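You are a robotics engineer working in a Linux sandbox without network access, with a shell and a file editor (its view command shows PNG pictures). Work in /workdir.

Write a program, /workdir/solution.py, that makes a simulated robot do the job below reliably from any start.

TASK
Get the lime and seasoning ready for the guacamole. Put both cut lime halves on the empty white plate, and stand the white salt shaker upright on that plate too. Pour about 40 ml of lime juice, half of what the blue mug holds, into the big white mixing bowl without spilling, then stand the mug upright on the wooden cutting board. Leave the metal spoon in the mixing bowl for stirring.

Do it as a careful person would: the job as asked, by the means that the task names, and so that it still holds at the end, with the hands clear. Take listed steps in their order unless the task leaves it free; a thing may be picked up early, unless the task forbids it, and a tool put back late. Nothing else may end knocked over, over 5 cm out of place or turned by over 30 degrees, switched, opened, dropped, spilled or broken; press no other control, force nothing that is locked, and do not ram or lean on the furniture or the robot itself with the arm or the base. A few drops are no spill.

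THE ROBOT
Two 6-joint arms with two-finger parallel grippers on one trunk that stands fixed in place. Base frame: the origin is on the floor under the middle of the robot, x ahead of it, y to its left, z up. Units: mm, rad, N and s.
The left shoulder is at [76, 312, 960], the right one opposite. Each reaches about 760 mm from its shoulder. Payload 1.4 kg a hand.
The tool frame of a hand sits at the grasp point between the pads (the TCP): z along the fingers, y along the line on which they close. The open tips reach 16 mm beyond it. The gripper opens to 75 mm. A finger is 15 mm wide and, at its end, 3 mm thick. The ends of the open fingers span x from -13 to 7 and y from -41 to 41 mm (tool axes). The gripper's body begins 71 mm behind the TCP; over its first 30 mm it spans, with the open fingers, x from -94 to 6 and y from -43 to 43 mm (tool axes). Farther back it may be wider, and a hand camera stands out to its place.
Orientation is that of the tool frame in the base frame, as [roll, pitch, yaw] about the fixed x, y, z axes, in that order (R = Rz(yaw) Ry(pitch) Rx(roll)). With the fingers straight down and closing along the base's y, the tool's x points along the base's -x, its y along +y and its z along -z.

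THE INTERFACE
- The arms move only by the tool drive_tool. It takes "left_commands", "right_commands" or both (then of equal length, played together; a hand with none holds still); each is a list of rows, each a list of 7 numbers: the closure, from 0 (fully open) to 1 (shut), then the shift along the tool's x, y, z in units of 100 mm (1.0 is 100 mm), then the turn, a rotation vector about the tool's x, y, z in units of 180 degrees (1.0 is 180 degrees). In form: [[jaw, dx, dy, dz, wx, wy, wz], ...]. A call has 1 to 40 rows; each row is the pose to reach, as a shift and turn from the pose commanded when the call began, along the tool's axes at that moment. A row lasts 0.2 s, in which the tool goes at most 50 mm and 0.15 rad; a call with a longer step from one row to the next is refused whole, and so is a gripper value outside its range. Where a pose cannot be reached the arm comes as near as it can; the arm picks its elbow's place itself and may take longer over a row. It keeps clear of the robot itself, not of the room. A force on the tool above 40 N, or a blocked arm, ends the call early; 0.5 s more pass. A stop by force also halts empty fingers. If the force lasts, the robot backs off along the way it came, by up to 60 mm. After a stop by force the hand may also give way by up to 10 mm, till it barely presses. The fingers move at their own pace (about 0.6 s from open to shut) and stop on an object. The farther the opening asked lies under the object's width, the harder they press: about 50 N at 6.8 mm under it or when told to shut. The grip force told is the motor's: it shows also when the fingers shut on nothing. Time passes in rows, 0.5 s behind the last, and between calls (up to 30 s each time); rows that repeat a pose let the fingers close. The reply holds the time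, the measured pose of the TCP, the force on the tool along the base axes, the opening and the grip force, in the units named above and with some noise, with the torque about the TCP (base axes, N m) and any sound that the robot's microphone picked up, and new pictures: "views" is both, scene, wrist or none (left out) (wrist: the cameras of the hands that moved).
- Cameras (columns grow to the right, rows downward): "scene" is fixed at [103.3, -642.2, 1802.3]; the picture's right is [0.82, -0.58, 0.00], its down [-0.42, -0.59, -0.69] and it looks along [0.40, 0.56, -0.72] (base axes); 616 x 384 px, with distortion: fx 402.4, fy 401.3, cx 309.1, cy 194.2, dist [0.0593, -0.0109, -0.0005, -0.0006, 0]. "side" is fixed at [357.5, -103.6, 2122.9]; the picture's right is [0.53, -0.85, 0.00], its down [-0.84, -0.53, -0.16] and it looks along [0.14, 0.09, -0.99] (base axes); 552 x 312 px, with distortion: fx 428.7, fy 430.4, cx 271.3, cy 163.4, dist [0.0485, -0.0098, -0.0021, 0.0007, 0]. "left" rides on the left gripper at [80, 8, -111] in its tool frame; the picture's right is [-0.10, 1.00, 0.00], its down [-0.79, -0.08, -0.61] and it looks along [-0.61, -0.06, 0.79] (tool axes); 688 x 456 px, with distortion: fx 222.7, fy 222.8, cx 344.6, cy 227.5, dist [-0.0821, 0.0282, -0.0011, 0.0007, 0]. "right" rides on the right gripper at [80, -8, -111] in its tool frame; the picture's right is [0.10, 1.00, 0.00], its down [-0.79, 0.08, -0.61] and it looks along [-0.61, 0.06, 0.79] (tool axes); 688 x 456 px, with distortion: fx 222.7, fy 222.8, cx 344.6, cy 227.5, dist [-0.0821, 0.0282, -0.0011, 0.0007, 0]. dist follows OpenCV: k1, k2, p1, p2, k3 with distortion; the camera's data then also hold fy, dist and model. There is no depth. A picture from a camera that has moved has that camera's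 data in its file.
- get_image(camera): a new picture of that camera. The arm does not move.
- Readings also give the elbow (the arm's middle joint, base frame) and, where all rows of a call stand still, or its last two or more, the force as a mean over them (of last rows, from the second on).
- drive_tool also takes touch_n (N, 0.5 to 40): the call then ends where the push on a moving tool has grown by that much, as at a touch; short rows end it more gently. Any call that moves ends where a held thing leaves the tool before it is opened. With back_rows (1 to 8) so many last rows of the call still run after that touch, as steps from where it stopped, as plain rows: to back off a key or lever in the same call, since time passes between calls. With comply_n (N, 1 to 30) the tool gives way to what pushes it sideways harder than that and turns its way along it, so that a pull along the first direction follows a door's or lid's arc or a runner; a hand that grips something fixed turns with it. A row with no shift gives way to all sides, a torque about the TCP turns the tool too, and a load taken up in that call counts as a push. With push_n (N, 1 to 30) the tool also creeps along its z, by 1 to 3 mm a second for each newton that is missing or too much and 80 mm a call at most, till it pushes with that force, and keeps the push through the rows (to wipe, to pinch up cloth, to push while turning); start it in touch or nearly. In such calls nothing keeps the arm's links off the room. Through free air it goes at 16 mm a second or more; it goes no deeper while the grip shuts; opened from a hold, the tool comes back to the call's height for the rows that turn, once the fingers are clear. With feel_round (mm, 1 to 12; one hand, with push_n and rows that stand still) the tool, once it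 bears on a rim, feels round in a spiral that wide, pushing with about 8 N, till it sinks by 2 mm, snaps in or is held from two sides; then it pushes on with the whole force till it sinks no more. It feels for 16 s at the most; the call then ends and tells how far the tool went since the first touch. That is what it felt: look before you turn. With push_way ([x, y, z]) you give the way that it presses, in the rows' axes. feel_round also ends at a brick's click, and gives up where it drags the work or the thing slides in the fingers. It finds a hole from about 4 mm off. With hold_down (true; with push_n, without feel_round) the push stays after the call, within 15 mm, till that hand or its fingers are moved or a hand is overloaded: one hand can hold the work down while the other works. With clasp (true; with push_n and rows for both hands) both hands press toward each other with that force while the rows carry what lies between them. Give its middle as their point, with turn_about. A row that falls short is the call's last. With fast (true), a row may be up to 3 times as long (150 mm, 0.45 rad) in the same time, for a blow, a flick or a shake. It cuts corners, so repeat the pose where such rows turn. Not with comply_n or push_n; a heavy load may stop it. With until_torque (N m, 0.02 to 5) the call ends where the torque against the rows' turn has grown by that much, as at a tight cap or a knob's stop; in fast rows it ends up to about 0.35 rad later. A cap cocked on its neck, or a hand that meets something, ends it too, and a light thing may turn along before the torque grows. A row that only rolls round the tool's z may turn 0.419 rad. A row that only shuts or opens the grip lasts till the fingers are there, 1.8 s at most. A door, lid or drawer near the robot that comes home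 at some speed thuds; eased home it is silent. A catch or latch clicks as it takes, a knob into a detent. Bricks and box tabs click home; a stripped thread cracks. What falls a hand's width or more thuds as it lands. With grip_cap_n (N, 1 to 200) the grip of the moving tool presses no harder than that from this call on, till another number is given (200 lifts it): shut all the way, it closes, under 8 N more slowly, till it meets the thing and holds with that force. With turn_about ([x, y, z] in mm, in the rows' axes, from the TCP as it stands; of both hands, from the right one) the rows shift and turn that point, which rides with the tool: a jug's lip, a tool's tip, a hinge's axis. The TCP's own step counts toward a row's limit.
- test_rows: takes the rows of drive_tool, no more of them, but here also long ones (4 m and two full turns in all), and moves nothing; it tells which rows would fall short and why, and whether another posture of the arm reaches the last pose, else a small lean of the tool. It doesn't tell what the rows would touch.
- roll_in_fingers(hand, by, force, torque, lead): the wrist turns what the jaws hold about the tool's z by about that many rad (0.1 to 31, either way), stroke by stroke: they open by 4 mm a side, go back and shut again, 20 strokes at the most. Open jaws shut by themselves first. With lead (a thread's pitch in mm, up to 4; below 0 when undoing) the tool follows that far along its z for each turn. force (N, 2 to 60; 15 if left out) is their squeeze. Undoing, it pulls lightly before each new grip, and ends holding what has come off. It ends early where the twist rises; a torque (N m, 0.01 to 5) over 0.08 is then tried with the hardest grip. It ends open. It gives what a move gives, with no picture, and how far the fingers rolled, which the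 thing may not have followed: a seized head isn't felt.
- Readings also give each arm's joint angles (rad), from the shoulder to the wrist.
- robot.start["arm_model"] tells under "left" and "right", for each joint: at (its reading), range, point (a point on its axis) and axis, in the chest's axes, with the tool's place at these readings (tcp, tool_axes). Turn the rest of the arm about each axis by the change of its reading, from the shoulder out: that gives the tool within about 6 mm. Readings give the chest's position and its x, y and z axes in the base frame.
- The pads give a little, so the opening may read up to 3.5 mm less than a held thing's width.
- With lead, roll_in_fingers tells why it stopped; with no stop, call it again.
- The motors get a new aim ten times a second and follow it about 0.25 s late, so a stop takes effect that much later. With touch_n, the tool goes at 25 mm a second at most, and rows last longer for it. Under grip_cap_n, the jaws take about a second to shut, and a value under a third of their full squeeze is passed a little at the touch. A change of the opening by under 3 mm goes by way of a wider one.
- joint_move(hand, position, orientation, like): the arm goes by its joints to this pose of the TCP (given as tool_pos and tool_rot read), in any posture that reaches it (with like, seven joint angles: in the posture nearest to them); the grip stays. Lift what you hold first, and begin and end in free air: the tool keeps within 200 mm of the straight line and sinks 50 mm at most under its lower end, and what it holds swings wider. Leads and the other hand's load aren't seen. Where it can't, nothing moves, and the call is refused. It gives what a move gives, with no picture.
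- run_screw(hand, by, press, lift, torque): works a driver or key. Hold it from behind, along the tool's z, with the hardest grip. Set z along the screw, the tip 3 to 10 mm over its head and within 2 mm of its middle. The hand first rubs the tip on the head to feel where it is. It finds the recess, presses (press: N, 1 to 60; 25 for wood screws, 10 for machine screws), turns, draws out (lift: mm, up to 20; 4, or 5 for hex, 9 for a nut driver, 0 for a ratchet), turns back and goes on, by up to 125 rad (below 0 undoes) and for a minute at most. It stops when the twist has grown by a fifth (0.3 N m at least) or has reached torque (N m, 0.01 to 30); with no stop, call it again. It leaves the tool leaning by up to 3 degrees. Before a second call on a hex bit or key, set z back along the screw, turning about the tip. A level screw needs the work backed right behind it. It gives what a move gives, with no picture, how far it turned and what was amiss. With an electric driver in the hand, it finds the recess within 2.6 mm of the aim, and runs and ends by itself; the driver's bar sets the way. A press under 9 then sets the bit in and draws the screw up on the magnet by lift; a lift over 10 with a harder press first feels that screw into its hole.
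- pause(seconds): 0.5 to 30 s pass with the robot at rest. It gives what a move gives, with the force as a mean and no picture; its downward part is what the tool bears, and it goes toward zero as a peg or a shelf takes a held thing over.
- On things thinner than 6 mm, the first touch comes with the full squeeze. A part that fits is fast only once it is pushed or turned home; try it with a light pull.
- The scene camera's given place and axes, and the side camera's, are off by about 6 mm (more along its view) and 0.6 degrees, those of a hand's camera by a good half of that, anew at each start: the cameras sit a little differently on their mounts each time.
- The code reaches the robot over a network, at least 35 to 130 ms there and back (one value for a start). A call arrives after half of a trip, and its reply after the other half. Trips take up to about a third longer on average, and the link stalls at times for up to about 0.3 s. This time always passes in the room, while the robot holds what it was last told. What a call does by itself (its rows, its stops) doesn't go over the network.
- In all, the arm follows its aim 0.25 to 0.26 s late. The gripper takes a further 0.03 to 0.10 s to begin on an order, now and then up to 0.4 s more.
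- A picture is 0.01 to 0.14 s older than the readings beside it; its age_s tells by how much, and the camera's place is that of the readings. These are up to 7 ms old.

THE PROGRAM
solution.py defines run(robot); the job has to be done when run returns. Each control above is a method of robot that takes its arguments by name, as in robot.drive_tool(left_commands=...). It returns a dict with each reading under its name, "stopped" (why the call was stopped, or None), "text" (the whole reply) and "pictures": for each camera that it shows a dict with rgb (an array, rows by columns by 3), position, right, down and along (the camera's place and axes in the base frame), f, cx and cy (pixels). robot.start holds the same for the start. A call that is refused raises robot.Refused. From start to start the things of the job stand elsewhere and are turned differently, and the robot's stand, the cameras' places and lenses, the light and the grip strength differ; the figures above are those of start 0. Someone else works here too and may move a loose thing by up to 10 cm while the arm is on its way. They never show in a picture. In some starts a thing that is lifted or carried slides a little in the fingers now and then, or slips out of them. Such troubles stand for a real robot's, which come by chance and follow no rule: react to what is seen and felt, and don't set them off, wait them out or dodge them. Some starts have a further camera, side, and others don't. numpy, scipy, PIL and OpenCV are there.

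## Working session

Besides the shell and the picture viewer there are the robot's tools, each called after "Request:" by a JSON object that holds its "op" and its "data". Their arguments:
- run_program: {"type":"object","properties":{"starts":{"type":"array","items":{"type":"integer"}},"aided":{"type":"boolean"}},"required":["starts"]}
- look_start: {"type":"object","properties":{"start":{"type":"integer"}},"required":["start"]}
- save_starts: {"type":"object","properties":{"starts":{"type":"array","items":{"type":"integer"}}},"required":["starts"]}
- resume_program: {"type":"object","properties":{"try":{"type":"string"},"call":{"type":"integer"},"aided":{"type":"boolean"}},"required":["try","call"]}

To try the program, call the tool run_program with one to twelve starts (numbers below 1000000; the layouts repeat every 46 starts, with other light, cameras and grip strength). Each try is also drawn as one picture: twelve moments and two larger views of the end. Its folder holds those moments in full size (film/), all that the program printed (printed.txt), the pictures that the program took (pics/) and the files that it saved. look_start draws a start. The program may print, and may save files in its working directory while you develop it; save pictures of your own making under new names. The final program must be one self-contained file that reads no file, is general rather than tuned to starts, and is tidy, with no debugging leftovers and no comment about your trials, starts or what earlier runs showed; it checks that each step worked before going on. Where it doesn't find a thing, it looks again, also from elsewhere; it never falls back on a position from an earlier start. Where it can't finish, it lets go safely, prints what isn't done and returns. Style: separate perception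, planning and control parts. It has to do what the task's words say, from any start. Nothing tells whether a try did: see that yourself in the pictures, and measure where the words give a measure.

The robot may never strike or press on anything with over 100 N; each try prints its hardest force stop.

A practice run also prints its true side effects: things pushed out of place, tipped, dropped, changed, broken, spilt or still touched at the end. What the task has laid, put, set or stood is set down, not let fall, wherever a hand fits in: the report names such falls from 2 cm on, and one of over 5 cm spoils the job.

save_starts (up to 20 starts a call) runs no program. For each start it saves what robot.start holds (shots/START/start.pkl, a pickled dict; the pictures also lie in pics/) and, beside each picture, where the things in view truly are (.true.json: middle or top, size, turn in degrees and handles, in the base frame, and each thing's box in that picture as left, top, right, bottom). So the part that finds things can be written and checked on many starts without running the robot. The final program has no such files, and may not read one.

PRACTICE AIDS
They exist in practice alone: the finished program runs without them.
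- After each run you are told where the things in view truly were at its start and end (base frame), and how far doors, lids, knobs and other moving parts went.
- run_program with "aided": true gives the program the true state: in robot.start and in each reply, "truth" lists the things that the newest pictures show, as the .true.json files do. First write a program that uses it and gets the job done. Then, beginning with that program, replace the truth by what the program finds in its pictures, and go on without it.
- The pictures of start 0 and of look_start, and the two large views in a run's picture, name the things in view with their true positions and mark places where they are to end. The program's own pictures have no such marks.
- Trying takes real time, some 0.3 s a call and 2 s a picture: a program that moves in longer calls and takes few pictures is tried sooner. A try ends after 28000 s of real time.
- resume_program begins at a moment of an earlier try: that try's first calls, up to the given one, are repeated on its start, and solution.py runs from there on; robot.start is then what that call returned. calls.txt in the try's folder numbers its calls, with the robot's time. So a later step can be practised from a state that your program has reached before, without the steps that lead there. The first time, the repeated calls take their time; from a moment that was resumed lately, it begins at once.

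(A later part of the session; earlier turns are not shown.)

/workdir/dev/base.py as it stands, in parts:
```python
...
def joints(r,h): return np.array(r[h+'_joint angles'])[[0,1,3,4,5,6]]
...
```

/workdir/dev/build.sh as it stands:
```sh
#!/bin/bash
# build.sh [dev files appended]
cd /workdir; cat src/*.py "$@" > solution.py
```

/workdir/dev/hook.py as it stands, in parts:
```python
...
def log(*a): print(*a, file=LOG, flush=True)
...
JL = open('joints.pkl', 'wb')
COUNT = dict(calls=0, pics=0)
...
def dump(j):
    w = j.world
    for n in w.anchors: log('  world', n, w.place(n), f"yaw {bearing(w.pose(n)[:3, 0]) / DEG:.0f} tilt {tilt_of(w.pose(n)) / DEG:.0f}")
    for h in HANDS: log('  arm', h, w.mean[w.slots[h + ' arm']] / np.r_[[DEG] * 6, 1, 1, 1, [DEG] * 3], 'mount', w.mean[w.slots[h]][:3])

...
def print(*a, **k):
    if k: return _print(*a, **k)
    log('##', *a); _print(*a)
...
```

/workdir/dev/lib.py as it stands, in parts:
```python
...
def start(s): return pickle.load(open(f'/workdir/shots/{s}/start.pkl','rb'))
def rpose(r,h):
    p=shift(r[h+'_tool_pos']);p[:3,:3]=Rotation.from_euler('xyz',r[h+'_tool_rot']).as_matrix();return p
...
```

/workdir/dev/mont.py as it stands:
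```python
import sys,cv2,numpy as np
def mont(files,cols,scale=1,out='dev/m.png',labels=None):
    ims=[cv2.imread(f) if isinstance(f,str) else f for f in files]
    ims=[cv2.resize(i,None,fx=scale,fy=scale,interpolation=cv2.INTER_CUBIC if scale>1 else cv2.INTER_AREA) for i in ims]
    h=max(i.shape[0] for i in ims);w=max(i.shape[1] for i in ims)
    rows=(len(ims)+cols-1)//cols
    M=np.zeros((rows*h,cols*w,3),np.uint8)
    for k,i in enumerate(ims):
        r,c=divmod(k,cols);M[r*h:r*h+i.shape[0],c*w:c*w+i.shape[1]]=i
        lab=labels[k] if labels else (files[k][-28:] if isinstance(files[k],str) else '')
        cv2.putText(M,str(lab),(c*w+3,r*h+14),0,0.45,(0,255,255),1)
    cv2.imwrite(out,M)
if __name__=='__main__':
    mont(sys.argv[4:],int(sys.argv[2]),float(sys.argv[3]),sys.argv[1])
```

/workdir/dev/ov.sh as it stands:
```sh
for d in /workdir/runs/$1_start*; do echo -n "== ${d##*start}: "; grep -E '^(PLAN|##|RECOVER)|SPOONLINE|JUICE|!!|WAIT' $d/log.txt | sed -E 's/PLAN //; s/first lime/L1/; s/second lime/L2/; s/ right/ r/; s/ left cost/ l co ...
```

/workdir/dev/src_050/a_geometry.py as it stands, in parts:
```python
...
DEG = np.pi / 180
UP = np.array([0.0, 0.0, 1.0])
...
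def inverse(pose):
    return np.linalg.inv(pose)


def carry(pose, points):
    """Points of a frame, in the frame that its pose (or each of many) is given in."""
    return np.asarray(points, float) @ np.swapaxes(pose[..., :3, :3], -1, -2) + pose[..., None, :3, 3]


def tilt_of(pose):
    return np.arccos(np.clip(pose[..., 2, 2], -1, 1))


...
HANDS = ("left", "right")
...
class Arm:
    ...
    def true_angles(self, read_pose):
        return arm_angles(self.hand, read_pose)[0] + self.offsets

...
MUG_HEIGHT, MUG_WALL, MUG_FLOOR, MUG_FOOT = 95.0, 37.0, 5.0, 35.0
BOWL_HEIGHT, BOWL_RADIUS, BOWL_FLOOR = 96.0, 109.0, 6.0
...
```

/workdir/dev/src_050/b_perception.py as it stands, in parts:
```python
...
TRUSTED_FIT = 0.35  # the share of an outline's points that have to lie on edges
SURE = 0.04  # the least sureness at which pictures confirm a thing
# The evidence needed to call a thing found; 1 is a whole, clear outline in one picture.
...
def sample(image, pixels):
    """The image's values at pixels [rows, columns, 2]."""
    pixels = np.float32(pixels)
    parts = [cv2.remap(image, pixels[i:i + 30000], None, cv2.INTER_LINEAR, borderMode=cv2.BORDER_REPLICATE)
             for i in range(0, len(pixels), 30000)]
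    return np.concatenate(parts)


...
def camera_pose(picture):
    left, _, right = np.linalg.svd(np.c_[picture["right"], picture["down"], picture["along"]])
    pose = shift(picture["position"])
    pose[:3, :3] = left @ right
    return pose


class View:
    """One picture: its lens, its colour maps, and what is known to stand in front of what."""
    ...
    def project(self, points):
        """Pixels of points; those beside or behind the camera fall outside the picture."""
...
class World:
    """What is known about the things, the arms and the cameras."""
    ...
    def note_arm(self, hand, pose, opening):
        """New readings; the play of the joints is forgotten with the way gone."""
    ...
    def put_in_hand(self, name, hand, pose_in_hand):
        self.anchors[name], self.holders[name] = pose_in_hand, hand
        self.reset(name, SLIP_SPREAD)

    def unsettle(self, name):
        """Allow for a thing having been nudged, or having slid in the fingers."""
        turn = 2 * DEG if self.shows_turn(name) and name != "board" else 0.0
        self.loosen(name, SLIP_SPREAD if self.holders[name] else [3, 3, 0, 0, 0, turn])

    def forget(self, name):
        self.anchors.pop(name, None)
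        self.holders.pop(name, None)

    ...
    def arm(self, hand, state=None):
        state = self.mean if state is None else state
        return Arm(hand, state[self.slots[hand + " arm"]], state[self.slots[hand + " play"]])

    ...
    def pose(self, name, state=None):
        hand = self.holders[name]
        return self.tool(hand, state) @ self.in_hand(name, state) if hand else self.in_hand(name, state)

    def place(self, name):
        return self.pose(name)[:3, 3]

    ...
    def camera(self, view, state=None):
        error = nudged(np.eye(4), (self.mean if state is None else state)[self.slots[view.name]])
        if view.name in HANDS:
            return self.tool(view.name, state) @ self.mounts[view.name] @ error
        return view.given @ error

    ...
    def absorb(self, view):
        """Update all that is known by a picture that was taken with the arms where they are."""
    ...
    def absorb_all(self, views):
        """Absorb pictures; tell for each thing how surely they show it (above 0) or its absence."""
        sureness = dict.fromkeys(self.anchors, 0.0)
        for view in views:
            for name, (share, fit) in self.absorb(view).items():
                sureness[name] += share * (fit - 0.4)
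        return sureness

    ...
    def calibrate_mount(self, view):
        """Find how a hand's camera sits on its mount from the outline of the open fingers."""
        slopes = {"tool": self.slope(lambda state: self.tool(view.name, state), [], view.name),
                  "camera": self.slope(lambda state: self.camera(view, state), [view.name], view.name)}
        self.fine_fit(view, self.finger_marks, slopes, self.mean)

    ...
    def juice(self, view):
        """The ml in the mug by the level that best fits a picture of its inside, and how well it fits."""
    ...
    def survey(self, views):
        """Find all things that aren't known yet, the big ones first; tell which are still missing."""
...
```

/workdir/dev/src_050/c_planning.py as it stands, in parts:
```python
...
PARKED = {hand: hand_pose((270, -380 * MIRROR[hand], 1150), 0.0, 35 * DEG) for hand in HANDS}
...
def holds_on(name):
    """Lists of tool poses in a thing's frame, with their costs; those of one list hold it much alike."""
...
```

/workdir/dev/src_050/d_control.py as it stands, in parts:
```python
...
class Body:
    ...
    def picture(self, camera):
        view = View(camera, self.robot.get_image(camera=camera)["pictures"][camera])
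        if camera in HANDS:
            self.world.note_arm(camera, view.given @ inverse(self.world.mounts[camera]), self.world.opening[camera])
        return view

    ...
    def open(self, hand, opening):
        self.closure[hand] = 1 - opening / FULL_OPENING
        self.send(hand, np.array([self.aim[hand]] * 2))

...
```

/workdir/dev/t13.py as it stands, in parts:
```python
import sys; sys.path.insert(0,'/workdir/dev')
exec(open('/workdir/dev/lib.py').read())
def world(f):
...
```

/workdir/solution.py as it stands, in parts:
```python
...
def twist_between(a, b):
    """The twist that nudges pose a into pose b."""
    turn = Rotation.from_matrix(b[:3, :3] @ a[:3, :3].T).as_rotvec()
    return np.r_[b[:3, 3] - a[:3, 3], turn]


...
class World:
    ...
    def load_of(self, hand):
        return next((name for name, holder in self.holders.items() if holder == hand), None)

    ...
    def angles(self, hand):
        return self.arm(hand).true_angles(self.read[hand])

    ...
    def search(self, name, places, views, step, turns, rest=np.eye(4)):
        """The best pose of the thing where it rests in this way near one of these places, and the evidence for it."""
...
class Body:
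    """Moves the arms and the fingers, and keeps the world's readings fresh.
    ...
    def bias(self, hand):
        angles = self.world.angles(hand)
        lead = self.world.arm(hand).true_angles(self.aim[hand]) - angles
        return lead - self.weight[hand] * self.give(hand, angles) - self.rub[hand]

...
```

```bash
cd /workdir; export OMP_NUM_THREADS=1 OPENBLAS_NUM_THREADS=1; cat dev/lib.py | head -30; cat > dev/jm.py <<'E'
exec(open('/workdir/dev/lib.py').read())
import glob,json,os
def load(f):
    d=json.load(open(f[:-4]+'.json')); d['rgb']=cv2.imread(f)[...,::-1].copy(); return View(os.path.basename(f)[4:-4],d)
tiles=[]
for d in sys.argv[1:]:
    files=[f for f in sorted(glob.glob(d+'/pics/*.png')) if not os.path.basename(f).startswith('000')]
    calls=[l.split() for l in open(d+'/calls.txt')]
    kinds=[c[3] for c in calls]; idx=np.cumsum([k=='get_image' for k in kinds])
    p=max(i for i,k in enumerate(kinds) if k=='pause'); k=idx[p]
    nf=2 if os.path.exists(d+'/pics/000_side.png') else 1
    w=World(); s0=start(0)
    for h in HANDS: w.mounts[h]=inverse(rpose(s0,h))@camera_pose(s0['pictures'][h])
    views=[load(f) for f in files[:nf+2]]
    for v in views[-2:]: w.note_arm(v.name,v.given@inverse(w.mounts[v.name]),75.)
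    w.scene_eye=views[0].given[:3,3]
    for v in views[-2:]: w.calibrate_mount(v)
    w.survey(views)
    for n in list(w.anchors):
        if n not in('board','bowl','plate'): w.forget(n)
    hand=load(files[k]).name; out=[]
    for g in (k-2*(nf+1),k-(nf+1),k):
        vs=[load(f) for f in files[g:g+nf+1]]
        w.note_arm(hand,vs[0].given@inverse(w.mounts[hand]),12.)
        if 'mug' not in w.anchors:
            best=None
            for tools,_ in holds_on('mug'):
                t=copy.deepcopy(w); t.put_in_hand('mug',hand,inverse(tools[0]))
                for _ in range(4): t.unsettle('mug'); s=t.absorb_all(vs)['mug']
                if best is None or s>best[0]: best=(s,t)
            w=best[1]
        for _ in range(2): w.unsettle('mug'); s=w.absorb_all(vs)['mug']
        a,fit=w.juice(vs[1]); out.append(f'tilt {tilt_of(w.pose("mug"))/DEG:.1f} sure {s:.2f} {a:.0f} ml (fit {fit:.2f})')
    c=vs[1].project(carry(w.pose('mug'),[MUG_HEIGHT*UP]))[0].astype(int)
    t1=cv2.resize(np.uint8(np.clip(vs[1].rgb[c[1]-30:c[1]+66,c[0]-48:c[0]+48,::-1],0,255)),(240,240),interpolation=cv2.INTER_CUBIC)
    w.forget('mug'); w.note_arm(hand,PARKED[hand],40.)
    v=load(files[-nf-3]); w.note_arm(v.name,v.given@inverse(w.mounts[v.name]),30.)
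    for _ in range(3): w.absorb(v)
    v.pose=w.camera(v)
    g=np.stack(np.meshgrid(np.linspace(-80,80,240),np.linspace(-80,80,240),[BOWL_FLOOR+6]),-1).reshape(-1,3)+w.place('bowl')
    t2=np.uint8(np.clip(sample(v.rgb,v.project(g).reshape(240,240,2))[...,::-1],0,255))
    t=np.ascontiguousarray(np.vstack([t1,t2])); cv2.putText(t,d[-3:],(3,16),0,.6,(255,255,255),2); tiles.append(t)
    print(d[-3:],' | '.join(out),flush=True)
while len(tiles)%6: tiles.append(0*tiles[0])
cv2.imwrite('/workdir/dev/m.png',np.vstack([np.hstack(tiles[i:i+6]) for i in range(0,len(tiles),6)]))
E
time python dev/jm.py runs/050_start* 2>&1 | tail -20
```

```text
import glob,pickle,json,time,sys
for f in sorted(glob.glob('/workdir/src/*.py')):exec(compile(open(f).read(),f,'exec'))
sys.path.insert(0,'/workdir/dev')
from mont import mont
np.set_printoptions(precision=1,suppress=True,linewidth=200)
def start(s): return pickle.load(open(f'/workdir/shots/{s}/start.pkl','rb'))
def rpose(r,h):
    p=shift(r[h+'_tool_pos']);p[:3,:3]=Rotation.from_euler('xyz',r[h+'_tool_rot']).as_matrix();return p
def true_things(L):
    K={'cutting board':'board','mixing bowl':'bowl','side plate':'plate','salt shaker':'salt','mug':'mug','lime half':'lime','spoon':'spoon'};T={}
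    L=sorted({(t['name'],tuple(t['centre'])):t for t in L if 'centre' in t and t['name'] in K}.items())
    for _,t in L:
        k=K[t['name']];yaw=float(t['yaw'])*DEG;p=np.r_[np.array(t['centre'][:2],float),t['foot_top_z'][0]]
        if k=='lime':k=LIMES[LIMES[0] in T]
        if k=='mug':p=p-19*level(yaw)
        if k=='spoon':p=p+63*level(yaw)
        if k=='board':yaw=1*DEG
        T[k]=shift(p)@spin(2,yaw if k in('mug','spoon','board') else 0)
    if 'board' not in T and 'bowl' in T:T['board']=shift(T['bowl'][:3,3]+[-86,-30,-20])@spin(2,DEG)
    return T
def truth(s): return true_things([t for f in glob.glob(f'/workdir/shots/{s}/pics/*.true.json') for t in json.load(open(f))['things']])
def draw(w,v,k=2):
    im=cv2.resize(np.uint8(np.clip(v.rgb[...,::-1],0,255)),None,fx=k,fy=k,interpolation=cv2.INTER_CUBIC)
    w.prepare(v);z=np.zeros((6,len(w.mean)))
    for m in w.thing_marks(v,{n:z for n in list(w.anchors)+['camera']}):
        px,st=v.trace(m.points,m.normals);sc=np.linalg.norm(st,axis=1);miss,step=v.find_edges(m.colour,px,unit(st),np.clip(2*sc,3,7))
        for a,o,s,c in zip(px,miss,step,sc):cv2.circle(im,tuple(((a+.5)*k).astype(int)),1,(255,0,255) if s<.1 else (0,255,0) if abs(o)<max(1.5,1.8*c) else (0,0,255),-1)
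    return im
334 tilt 60.4 sure 0.46 68 ml (fit 0.83) | tilt 73.7 sure 0.46 44 ml (fit 0.82) | tilt 61.0 sure 0.50 40 ml (fit 0.80)
335 tilt 60.9 sure 0.41 121 ml (fit 0.47) | tilt 73.8 sure 0.58 70 ml (fit 0.44) | tilt 60.3 sure 0.56 128 ml (fit 0.11)
336 tilt 60.8 sure 0.46 83 ml (fit 0.84) | tilt 74.0 sure 0.40 46 ml (fit 0.90) | tilt 61.2 sure 0.62 44 ml (fit 0.85)
337 tilt 60.1 sure 0.38 76 ml (fit 0.65) | tilt 73.1 sure 0.43 61 ml (fit 0.38) | tilt 60.3 sure 0.39 51 ml (fit 0.70)
338 tilt 61.1 sure 0.60 58 ml (fit 0.87) | tilt 73.2 sure 0.59 42 ml (fit 0.88) | tilt 60.4 sure 0.62 55 ml (fit 0.88)
339 tilt 60.8 sure 0.37 68 ml (fit 0.81) | tilt 74.0 sure 0.32 49 ml (fit 0.84) | tilt 61.8 sure 0.40 42 ml (fit 0.76)
340 tilt 60.4 sure 0.30 82 ml (fit 0.69) | tilt 74.7 sure 0.34 57 ml (fit 0.63) | tilt 60.2 sure 0.38 44 ml (fit 0.86)
341 tilt 60.2 sure 0.53 88 ml (fit 0.94) | tilt 73.2 sure 0.64 56 ml (fit 0.94) | tilt 60.4 sure 0.66 47 ml (fit 0.92)
342 tilt 60.4 sure 0.50 77 ml (fit 0.89) | tilt 73.2 sure 0.54 49 ml (fit 0.93) | tilt 60.3 sure 0.47 34 ml (fit 0.82)
343 tilt 61.4 sure 0.63 75 ml (fit 0.77) | tilt 73.3 sure 0.68 48 ml (fit 0.91) | tilt 60.1 sure 0.66 50 ml (fit 0.67)
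418 tilt 60.6 sure 0.43 74 ml (fit 0.86) | tilt 73.3 sure 0.46 52 ml (fit 0.86) | tilt 60.7 sure 0.47 42 ml (fit 0.88)
425 tilt 60.9 sure 0.59 48 ml (fit 0.00) | tilt 74.0 sure 0.68 128 ml (fit 0.25) | tilt 60.7 sure 0.63 49 ml (fit 0.00)
real	3m20.187s
user	3m19.570s
sys	0m0.432s
```

View /workdir/dev/m.png

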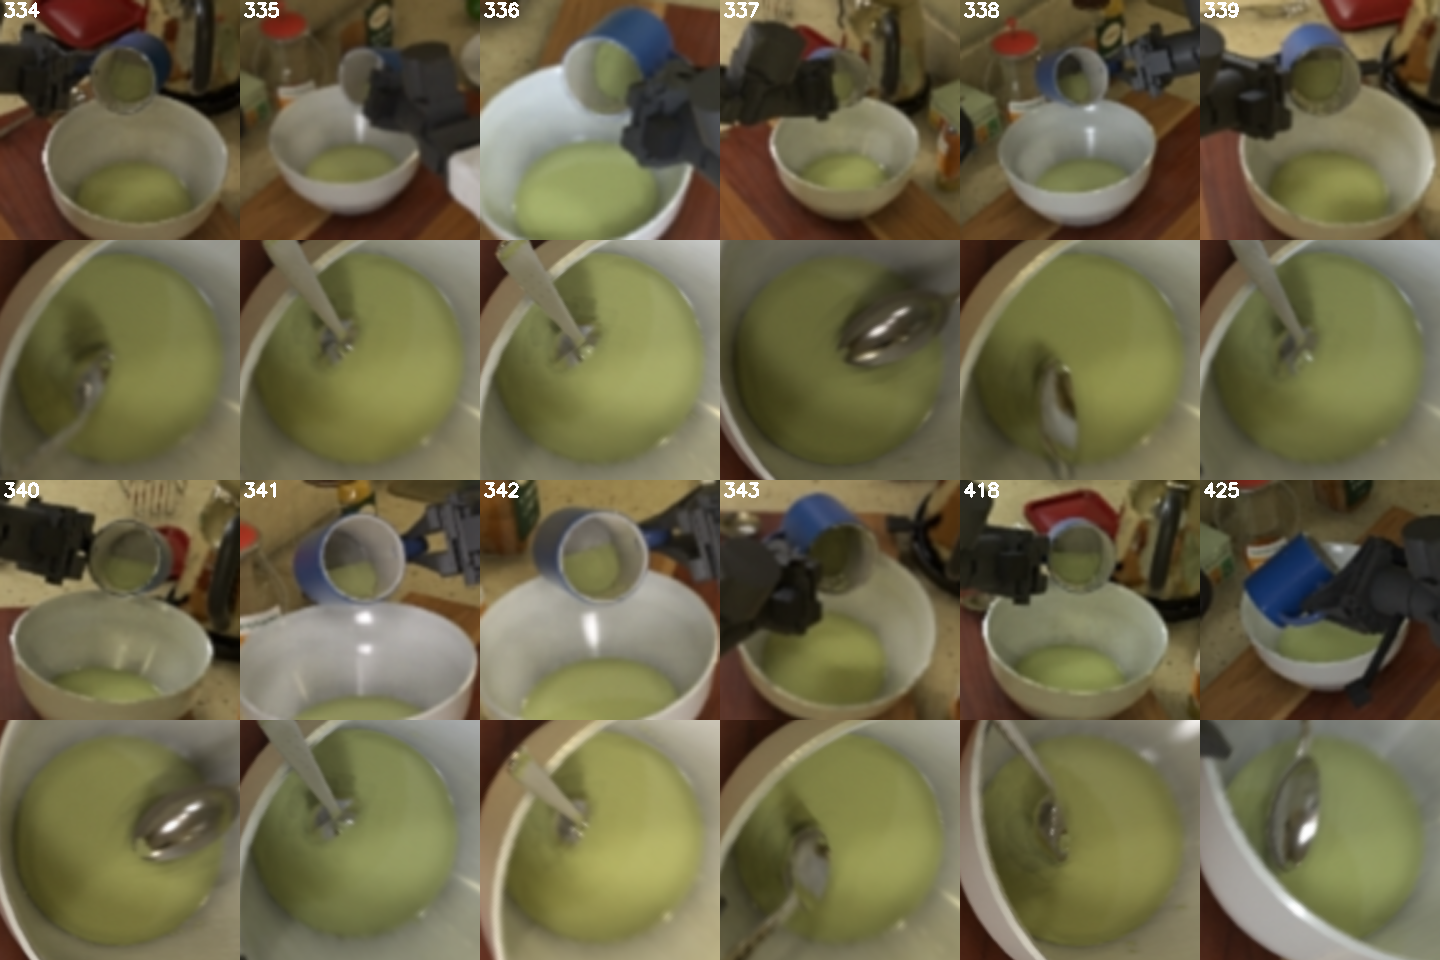

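```bash
cd /workdir; python - <<'E'
import glob,re,numpy as np
P=[]
for f in sorted(glob.glob('runs/0[2-4]*/log.txt')):
    s=open(f).read(); J=re.findall(r'JUICE (\d+) fit ([\d.]+) scene',s); T=re.findall(r'WAIT tilt ([\d.]+)',s)
    if len(J)>=2 and T and float(J[0][1])>.8 and float(J[1][1])>.8 and 75<float(T[0])<76.5: P.append((int(J[0][0]),int(J[1][0]),float(T[0]),len(T),min(float(J[0][1]),float(J[1][1]))))
P=np.array(P); print(len(P),P.mean(0).round(1),P.std(0).round(1),np.corrcoef(P[:,0],P[:,1])[0,1])
Q=P[P[:,4]>.88]; print(len(Q),Q.mean(0).round(1),Q.std(0).round(1)); print(Q[:,:2].astype(int).tolist())
E
grep -n "def within_mug" -A8 src/*.py | cut -c1-170; grep -n "^MUG" src/*.py | cut -c1-200; grep -h -o "spil[a-z]*[^;]*" runs/*/printed.txt | sort | uniq -c | head
```

```text
19 [77.2 41.5 75.8  1.1  0.9] [6.4 4.  0.2 0.2 0. ] 0.28643807137667726
3 [78.7 43.7 75.8  1.   0.9] [8.2 0.5 0.2 0.  0. ]
[[80, 44], [88, 43], [68, 44]]
src/a_geometry.py:349:def within_mug(points):
src/a_geometry.py-350-    """Whether points, given in the mug's frame, are in its hollow."""
src/a_geometry.py-351-    height = points[..., 2]
src/a_geometry.py-352-    return (np.hypot(points[..., 0], points[..., 1]) < 34 + height / 63) & (height > MUG_FLOOR) & (height < MUG_HEIGHT)
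src/a_geometry.py-353-
src/a_geometry.py-354-
src/a_geometry.py-355-def kind_of(name):
src/a_geometry.py-356-    return name.split()[-1]
src/a_geometry.py-357-
src/a_geometry.py:287:MUG_HEIGHT, MUG_WALL, MUG_FLOOR, MUG_FOOT = 95.0, 37.0, 5.0, 35.0
src/a_geometry.py:311:MUG_HANDLE = np.array([(x, 0, z, 6.5) for x, z in HANDLE_LINE])
src/a_geometry.py:312:MUG_EAR = slab(HANDLE_LINE + HANDLE_RIDGE, [7] * len(HANDLE_LINE) + [2] * len(HANDLE_RIDGE))
```

```bash
cd /workdir; export OMP_NUM_THREADS=1; cp solution.py dev/solution_050.py
cat > dev/droop.py <<'E'

_send0 = Body.send
def _send2(b, h, poses, **k):
    w = b.world
    if w.load_of(h) != 'mug': return _send0(b, h, poses, **k)
    a0, r0 = b.aim[h], w.read[h]
    gap = lambda a, r: f"{np.linalg.norm(twist_between(a, r)[:3]):.0f}mm {np.linalg.norm(twist_between(a, r)[3:]) / DEG:.1f}deg"
    try:
        _send0(b, h, poses, **k)
        log(f"      GAP {gap(a0, r0)} -> {gap(b.aim[h], w.read[h])} weight {b.weight[h]:.2f} bias {b.bias(h) / DEG} q {w.angles(h) / DEG}")
    except Blocked as e:
        row = int(re.search(r'row (\d+)', str(e))[1])
        log(f"      BLOCK row {row}/{len(poses)} before {gap(a0, r0)} aim moved {gap(a0, poses[row - 1])} after {gap(poses[row - 1], w.read[h])} weight {b.weight[h]:.2f} q {w.angles(h) / DEG} mug {w.place('mug')} tilt {tilt_of(w.pose('mug')) / DEG:.1f} F {COUNT['reply'][h + '_force']}")
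        pickle.dump((COUNT['calls'], h, poses, w.read[h], COUNT['reply'][h + '_joint angles'], 'blocked', row), JL)
        raise
Body.send = _send2
E
dev/build.sh dev/hook.py dev/droop.py; python -c "import solution"; rm -f log.txt joints.pkl
```

```text
(no output)
```

Request:
{"op": "run_program", "data": {"starts": [338,343], "aided": true}}

```text
start 338: the program ran to its end; ended at 310 s after 208 calls; force stops 0; side effects: none; picture: runs/051_start338/film.png
truly, at the start (base frame, mm): lime half middle [618.0, -184.0, 948.0], turned -180.0 degrees; side plate top [639.0, -463.0, 921.0], turned 99.0 degrees; lime half middle [554.0, -178.0, 948.0], turned -140.0 degrees; salt shaker middle [714.0, -267.0, 980.0], turned -11.0 degrees; mug middle [484.0, 3.0, 982.0], turned -110.0 degrees; mixing bowl middle [710.0, -10.0, 983.0], turned 180.0 degrees; cutting board top [624.0, -40.0, 935.0], turned 180.0 degrees; spoon middle [630.0, 160.0, 944.0], turned 0.0 degrees; red onion middle [430.0, 600.0, 948.0], turned 180.0 degrees; dishwasher start button middle [412.0, 10.0, 825.0], slid to -0.0 (shut 0.0, open 2.0); side plate middle [639.0, -463.0, 925.0], turned 99.0 degrees; cilantro bunch middle [429.0, 747.0, 953.0], turned 180.0 degrees; dishwasher power button middle [412.0, 70.0, 825.0], slid to -0.0 (shut 0.0, open 2.0); dishwasher door middle [443.0, -178.0, 524.0], turned to -0.0 degrees (shut 0.0, open 88.0); cutlery drawer middle [517.0, 565.0, 752.0], slid to 0.0 (shut 0.0, open 360.0); cutting board middle [624.0, -40.0, 925.0], turned -179.0 degrees
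truly, at the end (base frame, mm): lime half middle [666.0, -429.0, 935.0], turned 159.0 degrees; side plate top [639.0, -463.0, 921.0], turned 99.0 degrees; lime half middle [611.0, -452.0, 935.0], turned -176.0 degrees; salt shaker middle [657.0, -482.0, 967.0], turned -19.0 degrees; mug middle [509.0, -241.0, 982.0], turned -158.0 degrees; mixing bowl middle [710.0, -10.0, 983.0], turned 180.0 degrees; cutting board top [624.0, -40.0, 935.0], turned 180.0 degrees; spoon middle [654.0, 45.0, 1009.0], turned -44.0 degrees; red onion middle [430.0, 600.0, 948.0], turned 180.0 degrees; side plate middle [639.0, -463.0, 925.0], turned 99.0 degrees
truly, parts that move: dishwasher start button slides from 0 (shut) to 2 (open) mm: -0 at the start, -0 to -0 on the way, -0 at the end; dishwasher power button slides from 0 (shut) to 2 (open) mm: -0 at the start, -0 to -0 on the way, -0 at the end; dishwasher door turns from 0 (shut) to 88 (open) degrees: -0 at the start, -0 to -0 on the way, -0 at the end; cutlery drawer slides from 0 (shut) to 360 (open) mm: 0 at the start, 0 to 0 on the way, 0 at the end; kettle switch turns from 0 (shut) to 14 (open) degrees: 0 at the start, 0 to 0 on the way, 0 at the end; tea box lid turns from 0 (shut) to 100 (open) degrees: -0 at the start, -0 to -0 on the way, -0 at the end; kettle lid turns from 0 (shut) to 82 (open) degrees: -0 at the start, -0 to -0 on the way, -0 at the end
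Trouble: the right arm was stopped: stopped in row 8 (right hand): the held thing left the tool; the commanded pose is now the measured one
All is done.

start 343: the program ran to its end; ended at 263 s after 166 calls; force stops 0; side effects: none; picture: runs/051_start343/film.png
truly, at the start (base frame, mm): lime half middle [618.0, -184.0, 948.0], turned -180.0 degrees; side plate top [664.0, -440.0, 921.0], turned -85.0 degrees; lime half middle [554.0, -178.0, 948.0], turned -140.0 degrees; salt shaker middle [771.0, -158.0, 980.0], turned -82.0 degrees; mug middle [482.0, -5.0, 982.0], turned -100.0 degrees; mixing bowl middle [710.0, -10.0, 983.0], turned 180.0 degrees; cutting board top [624.0, -40.0, 935.0], turned 180.0 degrees; spoon middle [544.0, 186.0, 944.0], turned 1.0 degrees; red onion middle [430.0, 600.0, 948.0], turned 180.0 degrees; dishwasher start button middle [412.0, 10.0, 825.0], slid to -0.0 (shut 0.0, open 2.0); cilantro bunch middle [429.0, 747.0, 953.0], turned 180.0 degrees; side plate middle [664.0, -440.0, 925.0], turned -85.0 degrees; dishwasher power button middle [412.0, 70.0, 825.0], slid to -0.0 (shut 0.0, open 2.0); dishwasher door middle [443.0, -178.0, 524.0], turned to -0.0 degrees (shut 0.0, open 88.0); cutlery drawer middle [517.0, 565.0, 752.0], slid to 0.0 (shut 0.0, open 360.0); cutting board middle [624.0, -40.0, 925.0], turned -179.0 degrees
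truly, at the end (base frame, mm): lime half middle [687.0, -419.0, 935.0], turned 165.0 degrees; side plate top [664.0, -440.0, 921.0], turned -85.0 degrees; lime half middle [630.0, -425.0, 935.0], turned -178.0 degrees; salt shaker middle [664.0, -468.0, 967.0], turned -127.0 degrees; mug middle [509.0, -246.0, 982.0], turned -152.0 degrees; mixing bowl middle [710.0, -10.0, 983.0], turned 180.0 degrees; cutting board top [623.0, -40.0, 935.0], turned 180.0 degrees; spoon middle [633.0, -2.0, 1009.0], turned -3.0 degrees; red onion middle [430.0, 600.0, 948.0], turned 180.0 degrees
truly, parts that move: dishwasher start button slides from 0 (shut) to 2 (open) mm: -0 at the start, -0 to -0 on the way, -0 at the end; dishwasher power button slides from 0 (shut) to 2 (open) mm: -0 at the start, -0 to -0 on the way, -0 at the end; dishwasher door turns from 0 (shut) to 88 (open) degrees: -0 at the start, -0 to -0 on the way, -0 at the end; cutlery drawer slides from 0 (shut) to 360 (open) mm: 0 at the start, 0 to 0 on the way, 0 at the end; kettle switch turns from 0 (shut) to 14 (open) degrees: 0 at the start, 0 to 0 on the way, 0 at the end; kettle lid turns from 0 (shut) to 82 (open) degrees: -0 at the start, -0 to -0 on the way, -0 at the end; tea box lid turns from 0 (shut) to 100 (open) degrees: -0 at the start, -0 to -0 on the way, -0 at the end
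All is done.
```

```bash
cd /workdir; bash dev/ov.sh 051 | cut -c1-420; for s in 338 343; do echo "-- $s"; grep -B1 -E "GAP|BLOCK" runs/051_start$s/log.txt | grep -v '^--' | sed -E 's/ +/ /g; s/ lead.*//; s/t=[0-9.]+ //' | paste - - | cut -c1-190 | tail -22 | head -17; done; grep -E "WAIT" runs/051_start338/log.txt | cut -c1-400
```

```text
== 338: L1 r 0.54 ;L2 r 1.40 ;salt r 0.35 ; !! stopped in row 8 (right hand): the held thing left the tool;## Trouble: the r arm was stopped: stopped in row 8 (right hand): the held thing;REC;salt r 0.32 ;mug r 0.84 ; JUICE 93 fit 0.86; WAIT tilt 75.51 [{'centre': [742.0, -69.0, 1093.0], 'yaw': -116.0, 'tilt': 75, ; JUICE 54 fit 0.86;spoon l 0.70 ; SPOONLINE 0.39;## All is done.;
== 343: L1 r 0.54 ;L2 r 1.34 ;salt r 1.22 ;mug r 0.90 ; JUICE 80 fit 0.74; WAIT tilt 75.82 [{'centre': [679.0, 43.0, 1091.0], 'yaw': -166.0, 'tilt': 76, '; JUICE 54 fit 0.61;spoon l 0.74 ; SPOONLINE 0.58;## All is done.;
-- 338
 call 132 r rows 28 at [ 463.8 -42.5 1048. ] p49	 GAP 4mm 0.7deg -> 23mm 5.3deg weight 3.50 bias [ 0. -0.8 0.7 -0.6 0.3 -0.3] q [ 23.8 19.1 75.4 47.2 55.8 -33. ]
 call 136 r rows 10 at [ 463.6 -39.3 1148.6] p57	 GAP 22mm 5.5deg -> 25mm 6.0deg weight 3.97 bias [-0. -0.6 1. -0.5 0.3 -0.3] q [ 23.5 18.2 58. 55.3 54.3 -31.7]
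 call 137 r rows 17 at [ 696.6 -117.8 1134.9] p68	 GAP 25mm 6.0deg -> 47mm 8.1deg weight 3.97 bias [-0.1 -2.4 4.3 -1.9 -0.2 -0.2] q [ 14.3 48. 28.5 37.3 70.6 -61.7]
 call 138 r rows 6 at [ 695.8 -118.7 1100.9] p68	 GAP 47mm 8.1deg -> 52mm 8.5deg weight 3.97 bias [ 0. -1. 0.9 -0.2 -0.1 -0.2] q [ 14.2 41.5 47.9 24.6 70.6 -61.8]
 call 141 r rows 14 at [ 716.5 -104.9 1109.3] p75	 GAP 51mm 8.6deg -> 53mm 8.8deg weight 3.97 bias [-0.1 -0.4 0.9 -0.6 -0.1 -0.1] q [ 16.5 42. 53.5 10.2 76.2 -69.1]
 call 142 r rows 5 at [ 719.2 -104.3 1104.4] p75	 GAP 53mm 8.8deg -> 51mm 8.6deg weight 3.97 bias [ 0. -0.6 1.2 -0.6 -0.1 -0.3] q [ 16.5 43. 52.6 10.5 76.6 -68.8]
 call 146 r rows 38 at [ 716.9 -100.4 1093.5] p84	 GAP 51mm 8.7deg -> 56mm 8.5deg weight 3.97 bias [-0.2 -0.9 0.8 0.5 0.1 -0.1] q [ 17.1 39.1 71.8 -14.2 76.6 -77.2]
 call 150 r rows 11 at [ 717.6 -103.3 1095.7] p85	 GAP 55mm 8.7deg -> 55mm 8.8deg weight 3.97 bias [ 0. -0.8 1.2 -0.2 -0. -0.2] q [ 16.9 39. 72.5 -15.8 76.9 -78.5]
 call 152 r rows 12 at [ 718.5 -104.9 1110.7] p79	 GAP 56mm 8.9deg -> 44mm 7.5deg weight 3.97 bias [ 0.1 -0.1 1.1 0.2 0.2 -0.2] q [ 15.6 40.8 58.4 2.8 72.8 -68. ]
 call 153 r rows 7 at [ 718.4 -102.7 1100. ] p77	 GAP 44mm 7.5deg -> 45mm 7.9deg weight 3.97 bias [-0.1 -0. 1.1 -0.3 0.2 0. ] q [ 15.8 41.4 58.6 3.6 73.1 -68.2]
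 call 157 r rows 6 at [ 719.8 -101.3 1144.7] p79	 GAP 44mm 8.0deg -> 39mm 6.9deg weight 3.97 bias [ 0. -0.2 1.9 0.1 -0.2 0.1] q [ 16. 43.4 46.4 12.1 73.5 -68.3]
 call 158 r rows 22 at [ 457.3 -259.9 1081. ] p57	 GAP 39mm 6.9deg -> 28mm 6.0deg weight 3.97 bias [-0.1 -0.3 0.3 0.4 0. -0.3] q [ 0.3 -10.9 106.9 28.5 74.8 -10.9]
 call 159 r rows 6 at [ 457.5 -260. 1051.1] p57	 GAP 28mm 6.0deg -> 28mm 5.9deg weight 3.97 bias [-0.1 -0.2 0.3 0.5 -0.1 -0.2] q [ 0.4 -11.6 114.2 21.7 74.9 -10.9]
 call 162 r rows 8 at [ 466.7 -256.5 1008.2] p58	 GAP 28mm 6.0deg -> 26mm 5.9deg weight 3.97 bias [-0.3 -0.3 0.8 0.3 -0.1 -0.3] q [ 0.7 -9.1 122.7 10. 74.4 -11. ]
 call 164 r rows 9 at [ 471.2 -254.9 985.1] p59	 GAP 26mm 5.9deg -> 24mm 5.2deg weight 3.97 bias [-0.4 -0.2 0.6 1.1 0.2 -0.3] q [ 0.9 -7.3 127.4 2.4 73.9 -11. ]
 call 165 r rows 6 at [ 470.8 -254.2 983.5] p59	 GAP 24mm 5.2deg -> 5mm 0.9deg weight 0.00 bias [-0.2 -0.1 -0.1 0. -0.3 -0.2] q [ 1. -7.2 127.5 2.4 74.1 -10.8]
-- 343
 call 92 r rows 27 at [ 468.4 -56.7 1049.1] p49	 GAP 3mm 0.2deg -> 23mm 5.1deg weight 3.50 bias [ 0. -0.1 -0.6 -0.1 -0.1 -0.2] q [ 20.9 21.8 69.4 57.7 49.5 -45.4]
 call 96 r rows 10 at [ 463.6 -56.7 1146. ] p56	 GAP 22mm 5.1deg -> 24mm 5.6deg weight 3.55 bias [-0. 0.4 -1.1 -0.2 -0.1 -0. ] q [ 20.4 20.8 51.7 66.8 48. -44.5]
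 call 97 r rows 24 at [ 611.1 14.8 1130.9] p73	 GAP 24mm 5.6deg -> 46mm 8.0deg weight 3.55 bias [-0. 0. -0.8 -0.5 -0.2 0.1] q [21.7 34.5 56.8 16.7 68.8 46.6]
 call 98 r rows 7 at [ 612.2 14.5 1093.8] p63	 GAP 46mm 8.0deg -> 50mm 8.5deg weight 3.55 bias [ 0. -0.6 -0.9 -0.7 -0.2 0. ] q [21.9 42.6 43.1 33.5 69.4 45.4]
 call 99 r rows 9 at [ 610. 16.7 1117.8] p66	 GAP 50mm 8.5deg -> 41mm 7.8deg weight 3.55 bias [-0. -0.7 1.1 -1.7 0.1 0.2] q [22. 42.2 40.2 34.1 68.8 45.1]
 call 100 r rows 6 at [ 616.2 15. 1096.2] p64	 GAP 41mm 7.8deg -> 53mm 8.3deg weight 3.55 bias [ 0.1 -1.3 -0.3 -0.5 -0. 0.1] q [21.8 42.6 43.6 31.7 69.3 45.4]
 call 103 r rows 14 at [ 636.3 27.5 1114.8] p74	 GAP 51mm 8.3deg -> 42mm 7.2deg weight 3.55 bias [ 0. -0.4 -0. -0.3 -0. -0.1] q [20.1 45.8 43.4 19.3 61.9 58.2]
 call 104 r rows 6 at [ 638.6 26.6 1103.4] p72	 GAP 42mm 7.2deg -> 42mm 7.4deg weight 3.55 bias [ 0. -0.4 0. -0.5 0. -0.1] q [19.9 46.8 43.2 20.1 61.9 58. ]
 call 108 r rows 33 at [ 638.7 22.3 1091. ] p80	 GAP 40mm 7.4deg -> 45mm 7.7deg weight 3.55 bias [ 0.1 -0.5 -0.2 -0.7 0.2 -0. ] q [18.1 43.4 60.7 -1.8 56.3 71.7]
 call 112 r rows 10 at [ 640. 24. 1091.9] p81	 GAP 43mm 7.7deg -> 46mm 7.3deg weight 3.55 bias [ 0. -0.7 -0.4 0.2 0. -0.1] q [18. 43.4 62.3 -5.4 55.9 74.3]
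 call 114 r rows 12 at [ 637. 25.7 1108.8] p72	 GAP 46mm 7.3deg -> 41mm 7.1deg weight 3.55 bias [ 0. -0.5 -0.1 -0. 0.3 -0.1] q [19.6 47.4 40.7 22.5 61.1 58.2]
 call 118 r rows 8 at [ 636. 22.3 1170.7] p81	 GAP 40mm 7.1deg -> 36mm 6.9deg weight 3.55 bias [ 0.1 0.1 0.2 -0.6 0.2 -0. ] q [19.2 44.8 38.9 16.3 60.4 60.1]
 call 119 r rows 23 at [ 458.7 -274.3 1050.8] p50	 GAP 36mm 6.9deg -> 25mm 5.3deg weight 3.55 bias [ 0. 0. -0.5 -0.1 -0.1 -0. ] q [ -5.7 -4.8 102.5 38.4 62.9 -23.6]
 call 122 r rows 8 at [ 470.5 -267.3 1010.5] p52	 GAP 24mm 5.3deg -> 23mm 5.1deg weight 3.55 bias [-0.2 -0.3 0.2 -0. -0.4 -0.1] q [ -4. -4. 111.8 26. 64.4 -22.7]
 call 123 r rows 5 at [ 466.6 -268.7 1005.7] p51	 GAP 23mm 5.1deg -> 27mm 5.7deg weight 3.55 bias [ 0. -0.6 0.1 -0.3 -0. -0.1] q [ -4.4 -4.1 112.6 26.4 64. -22.8]
 call 124 r rows 7 at [ 467.3 -267.7 1011.3] p52	 GAP 27mm 5.7deg -> 25mm 5.3deg weight 3.55 bias [-0.1 -0.1 0. -0.1 -0.2 -0.1] q [ -4. -4.8 112.5 26. 64.5 -22.7]
 call 126 r rows 9 at [ 473.1 -263.1 990.9] p53	 GAP 24mm 5.2deg -> 21mm 4.5deg weight 3.55 bias [-0.2 0. 0.1 0.4 0.2 -0. ] q [ -3.9 -2.9 115.7 20.7 62.9 -22.2]
   WAIT tilt 75.51 [{'centre': [742.0, -69.0, 1093.0], 'yaw': -116.0, 'tilt': 75, 'foot_top_z': [1044.0, 1143.0]}] [{'centre': [710.0, -10.0, 983.0], 'yaw': -180.0, 'tilt': 0, 'foot_top_z': [935.0, 1031.0]}]
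```

```bash
cd /workdir; python - <<'E'
import glob,re,numpy as np
M=[]
for f in sorted(glob.glob('runs/0[2-5]*/log.txt')):
    L=open(f).read().split('\n'); last=None; mx=0
    for i,l in enumerate(L):
        m=re.search(r'call (\d+).* rows (\d+) at \[(.*?)\] p(\d+) lead \[(.*?)\]',l)
        if m: last=(np.linalg.norm([float(x) for x in m[5].split()]),m[3],m[4]); mx=max(mx,last[0])
        if '!!' in l and 'blocked' in l: print(f[5:-8],'BLOCK',re.search(r'row \d+',l)[0],'lead before %.0f'%last[0],' '.join(last[1].split()),'p'+last[2])
    M.append((round(mx),f[5:-8].replace('_start','/')))
print(sorted(M)[::-1][:14]); print(np.percentile([m for m,n in M if n>'040'],[10,25,50,75,90]))
E
grep -h -m1 "blocked" runs/041_start297/log.txt | cut -c1-600
```

```text
030_start281 BLOCK row 7 lead before 49 596.3 70.4 1101.1 p71
030_start281 BLOCK row 8 lead before 45 596.3 71. 1110.6 p69
040_start326 BLOCK row 6 lead before 56 697.6 226.4 1100.1 p71
041_start297 BLOCK row 14 lead before 36 609.1 29.3 1106.8 p66
[(103, '037/280'), (67, '041/295'), (65, '029/279'), (63, '030/289'), (61, '041/379'), (61, '041/293'), (61, '041/286'), (61, '022/239'), (60, '047/325'), (60, '046/320'), (59, '047/366'), (59, '030/282'), (59, '026/250'), (58, '043/307')]
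[27.8 42.  49.  56.  60. ]
    !! stopped in row 14 (right hand): the arm was blocked; the commanded pose is now the measured one stopped in row 14 (right hand): the arm was blocked; the commanded pose is now the measured one
```

```bash
cd /workdir; export OMP_NUM_THREADS=1 OPENBLAS_NUM_THREADS=1; cat > dev/b1.py <<'E'
exec(open('/workdir/dev/lib.py').read())
R=[]
for f in sorted(glob.glob('runs/0[3-5]*/joints.pkl')):
    F=open(f,'rb')
    while True:
        try: c,h,poses,read,q,load,force=pickle.load(F)
        except Exception: break
        if load!='mug': continue
        w=World(); arm=w.arm(h)
        t=twist_between(poses[-1],read); t2=twist_between(poses[-2],read)
        dq=(arm.true_angles(poses[-1])-arm.true_angles(read))/DEG
        R.append((np.linalg.norm(t[:3]),np.linalg.norm(t[3:])/DEG,np.linalg.norm(t2[:3]),np.linalg.norm(t2[3:])/DEG,dq,f[5:-11].replace('_start','/'),c,len(poses),force))
print(len(R))
for key in (1,0):
    print('by',key)
    for r in sorted(R,key=lambda r:-r[key])[:9]: print(np.array(r[:4]),*r[4:])
print(np.percentile([r[1] for r in R],[50,75,90,95,99]))
E
python dev/b1.py; grep -n -B3 -A3 "blocked" runs/041_start297/log.txt runs/040_start326/log.txt | sed -E 's/runs.[0-9]+_start//; s/.log.txt//; s/ +/ /g' | cut -c1-150; sed -n '/^def arm_give/,/^$/p' src/a_geometry.py
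```

```text
1014
by 1
[67.1  9.9 79.5 11. ] [ 0.7 -2.7 -1.4 -5.7  0.8 -0.5] 041/295 152 8 [5.6, 0.7, -2.9]
[61.5  9.7 80.1 11.4] [-0.1 -2.2 -1.2 -6.3 -0.2  0.8] 030/289 114 8 [-4.9, 2.9, -5.7]
[57.3  9.7 60.4 10.1] [-0.2 -1.7 -3.1 -5.  -0.9  0.3] 041/297 168 7 [-11.8, -4.1, -9.2]
[62.5  9.7 77.2 11.8] [-0.2 -2.3 -1.3 -6.  -0.3  0.7] 030/289 115 7 [-4.0, 2.1, -5.2]
[65.1  9.6 80.  11.7] [ 0.7 -2.6 -1.5 -5.4  0.3 -0.6] 041/295 151 15 [0.2, -0.8, -5.4]
[60.4  9.5 74.4 11.6] [ 0.  -2.4 -1.9 -5.3  0.4 -0.3] 046/320 44 6 [7.9, -3.6, -1.4]
[57.8  9.5 76.3 11.1] [-0.2 -2.  -0.9 -6.5 -0.4  0.6] 030/282 112 8 [9.1, -5.3, 1.0]
[58.5  9.4 75.5 11. ] [ 0.1 -2.4 -1.5 -5.5  0.7 -0.4] 047/366 137 8 [-8.2, 2.6, -8.5]
[57.2  9.3 71.8 11.4] [-0.3 -1.8 -1.6 -5.9 -0.7  0.6] 037/309 149 15 [3.7, 2.1, -1.8]
by 0
[67.1  9.9 79.5 11. ] [ 0.7 -2.7 -1.4 -5.7  0.8 -0.5] 041/295 152 8 [5.6, 0.7, -2.9]
[65.1  9.6 80.  11.7] [ 0.7 -2.6 -1.5 -5.4  0.3 -0.6] 041/295 151 15 [0.2, -0.8, -5.4]
[62.5  9.7 77.2 11.8] [-0.2 -2.3 -1.3 -6.  -0.3  0.7] 030/289 115 7 [-4.0, 2.1, -5.2]
[61.5  9.7 80.1 11.4] [-0.1 -2.2 -1.2 -6.3 -0.2  0.8] 030/289 114 8 [-4.9, 2.9, -5.7]
[60.9  8.7 75.5 10.7] [-0.2 -1.6 -3.3 -4.   0.2 -0.7] 041/379 167 9 [13.1, -4.8, -1.2]
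[60.8  9.3 75.7 11.4] [-0.1 -2.2 -1.5 -5.6 -0.4  0.7] 041/286 106 14 [6.2, -3.3, -1.7]
[60.6  9.3 74.4 11.2] [ 0.1 -2.3 -1.6 -5.4  0.   0.4] 041/293 100 7 [2.9, 0.4, -3.3]
[60.4  9.5 74.4 11.6] [ 0.  -2.4 -1.9 -5.3  0.4 -0.3] 046/320 44 6 [7.9, -3.6, -1.4]
[60.3  9.2 70.4 10.7] [-0.1 -2.3 -1.4 -5.6 -0.2  0.6] 041/286 108 6 [1.7, -2.5, -5.1]
[6.3 7.6 8.3 8.6 9.3]
297-290- held mug foot [ 657.4 78. 1071. ] tilt 47.0 moved [-0.9 -2. 1.4] [ 0.2 2.1 -0.4]
297-291- see 164 scene dtool [0. 0. 0.] [0. 0. 0.] boa:0.75/0.95 bow:0.83/1.00 mug:0.59/0.87 pla:0.67/1.00 fir:0.53/0.44 sec:0.88/0.60 sal:0.31/1.00 s
297-292- held mug foot [ 658.5 77.6 1071.6] tilt 47.3 moved [-1.6 -1.8 1.6] [0.4 0.6 0.1]
297:293: !! stopped in row 14 (right hand): the arm was blocked; the commanded pose is now the measured one stopped in row 14 (right hand): the arm wa
297:294:## Trouble: the right arm was stopped: stopped in row 14 (right hand): the arm was blocked; the commanded pose is now the measured one
297-295-RECOVER cpu 121
297-296- see 166 scene dtool [0. 0. 0.] [0. 0. 0.] boa:0.73/0.95 bow:0.77/1.00 mug:0.60/0.92 pla:0.67/1.00 fir:0.47/0.62 sec:0.88/0.60 sal:0.31/1.00 s
297-297- held mug foot [ 658. 76.1 1042.1] tilt 59.7 moved [-2.3 -1.8 2.5] [ 0.4 -0.7 -0.2]
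--
326-402- held mug foot [ 760.1 244.5 1065.2] tilt 46.6 moved [-1.7 -0.1 0.4] [1.1 0.6 0.3]
326-403- call 231 t=443.1 l rows 15 at [ 701.2 224.5 1094.7] p71 lead [ 1.1 2.8 53.9] F [5.7, -0.9, -0.4] w 12.1 g 50.6 
326-404- call 232 t=445.3 l rows 8 at [ 697.6 226.4 1100.1] p71 lead [ 1.4 2.1 56.3] F [1.0, 0.1, -4.4] w 12.1 g 49.7 
326:405: !! stopped in row 6 (left hand): the arm was blocked; the commanded pose is now the measured one stopped in row 6 (left hand): the arm was bl
326:406:## Trouble: the left arm was stopped: stopped in row 6 (left hand): the arm was blocked; the commanded pose is now the measured one
326-407-RECOVER cpu 123
326-408- see 234 scene dtool [0. 0. 0.] [0. 0. 0.] boa:0.82/0.95 bow:0.65/1.00 mug:0.57/0.35 pla:1.00/1.00 sec:0.87/0.64 spo:1.00/0.96
326-409- held mug foot [ 757. 241.7 1034.2] tilt 55.4 moved [-1.8 -0. 0.5] [1.1 0.9 0.3]
def arm_give(hand, q, centre):
    """How far the joints give way for each newton of weight at this point of the tool frame."""
    heights = carry(arm_frames(hand, q[..., None, :] + 1e-4 * np.eye(7, 6))[3], [centre])[..., 0, 2]
    return (heights[..., :6] - heights[..., 6:]) / 1e-4 / STIFFNESS
```

```bash
cd /workdir; python - <<'E'
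import glob,re,numpy as np
A=[];B=[]
for f in sorted(glob.glob('runs/0[2-5]*/log.txt')):
    s=open(f).read(); n=f[5:-8].replace('_start','/')
    J=[(int(a),float(b)) for a,b in re.findall(r'JUICE (\d+) fit ([\d.]+) scene',s)]
    T=re.findall(r"WAIT tilt ([\d.]+)(?: \[\{[^}]*'tilt': (\d+))?",s)
    A+=[(n,float(a),int(b)) for a,b in T if b]
    if len(T)>1: print('two pours',n,J,T)
    if len(J)>=2 and T and J[1][1]>.7 and 75<float(T[0][0])<76.5: B.append((J[0][0] if J[0][1]>.7 else -1,J[1][0]))
print(A); d=np.array([b-a for n,a,b in A]); print(len(d),d.mean().round(2),d.std().round(2))
print(sorted(b for a,b in B)); print(sorted(b for a,b in B if abs(a-80)<8))
E
for d in runs/050_start* runs/044_start*; do echo -n "${d##*start}:$(grep -c pause $d/calls.txt) "; done
```

```text
two pours 029/296 [(80, 0.82), (52, 0.71)] [('75.54', ''), ('77.52', '')]
two pours 041/297 [(66, 0.0), (66, 0.0), (66, 0.0), (66, 0.0)] [('75.67', ''), ('75.80', '')]
two pours 043/306 [(84, 0.91), (52, 0.85)] [('75.90', ''), ('77.65', '')]
two pours 047/329 [(86, 0.74), (51, 0.76)] [('75.98', ''), ('77.35', '')]
[('045/318', 75.65, 75), ('046/320', 75.71, 76), ('051/338', 75.51, 75), ('051/343', 75.82, 76)]
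4 -0.17 0.41
[28, 29, 32, 32, 32, 34, 34, 36, 36, 36, 36, 36, 37, 37, 37, 38, 38, 38, 38, 39, 40, 40, 40, 40, 42, 42, 42, 43, 43, 43, 43, 44, 44, 44, 44, 44, 46, 46, 48, 49, 50, 51, 52, 52, 54, 128]
[32, 36, 37, 37, 38, 38, 39, 40, 40, 40, 43, 43, 44, 44, 44, 46, 46, 51, 52, 52]
334:1 335:1 336:1 337:1 338:1 339:1 340:1 341:1 342:1 343:1 418:1 425:1 310:1 311:1 312:1 313:1 315:1 316:1 317:1 318:1 319:1 320:1 
```

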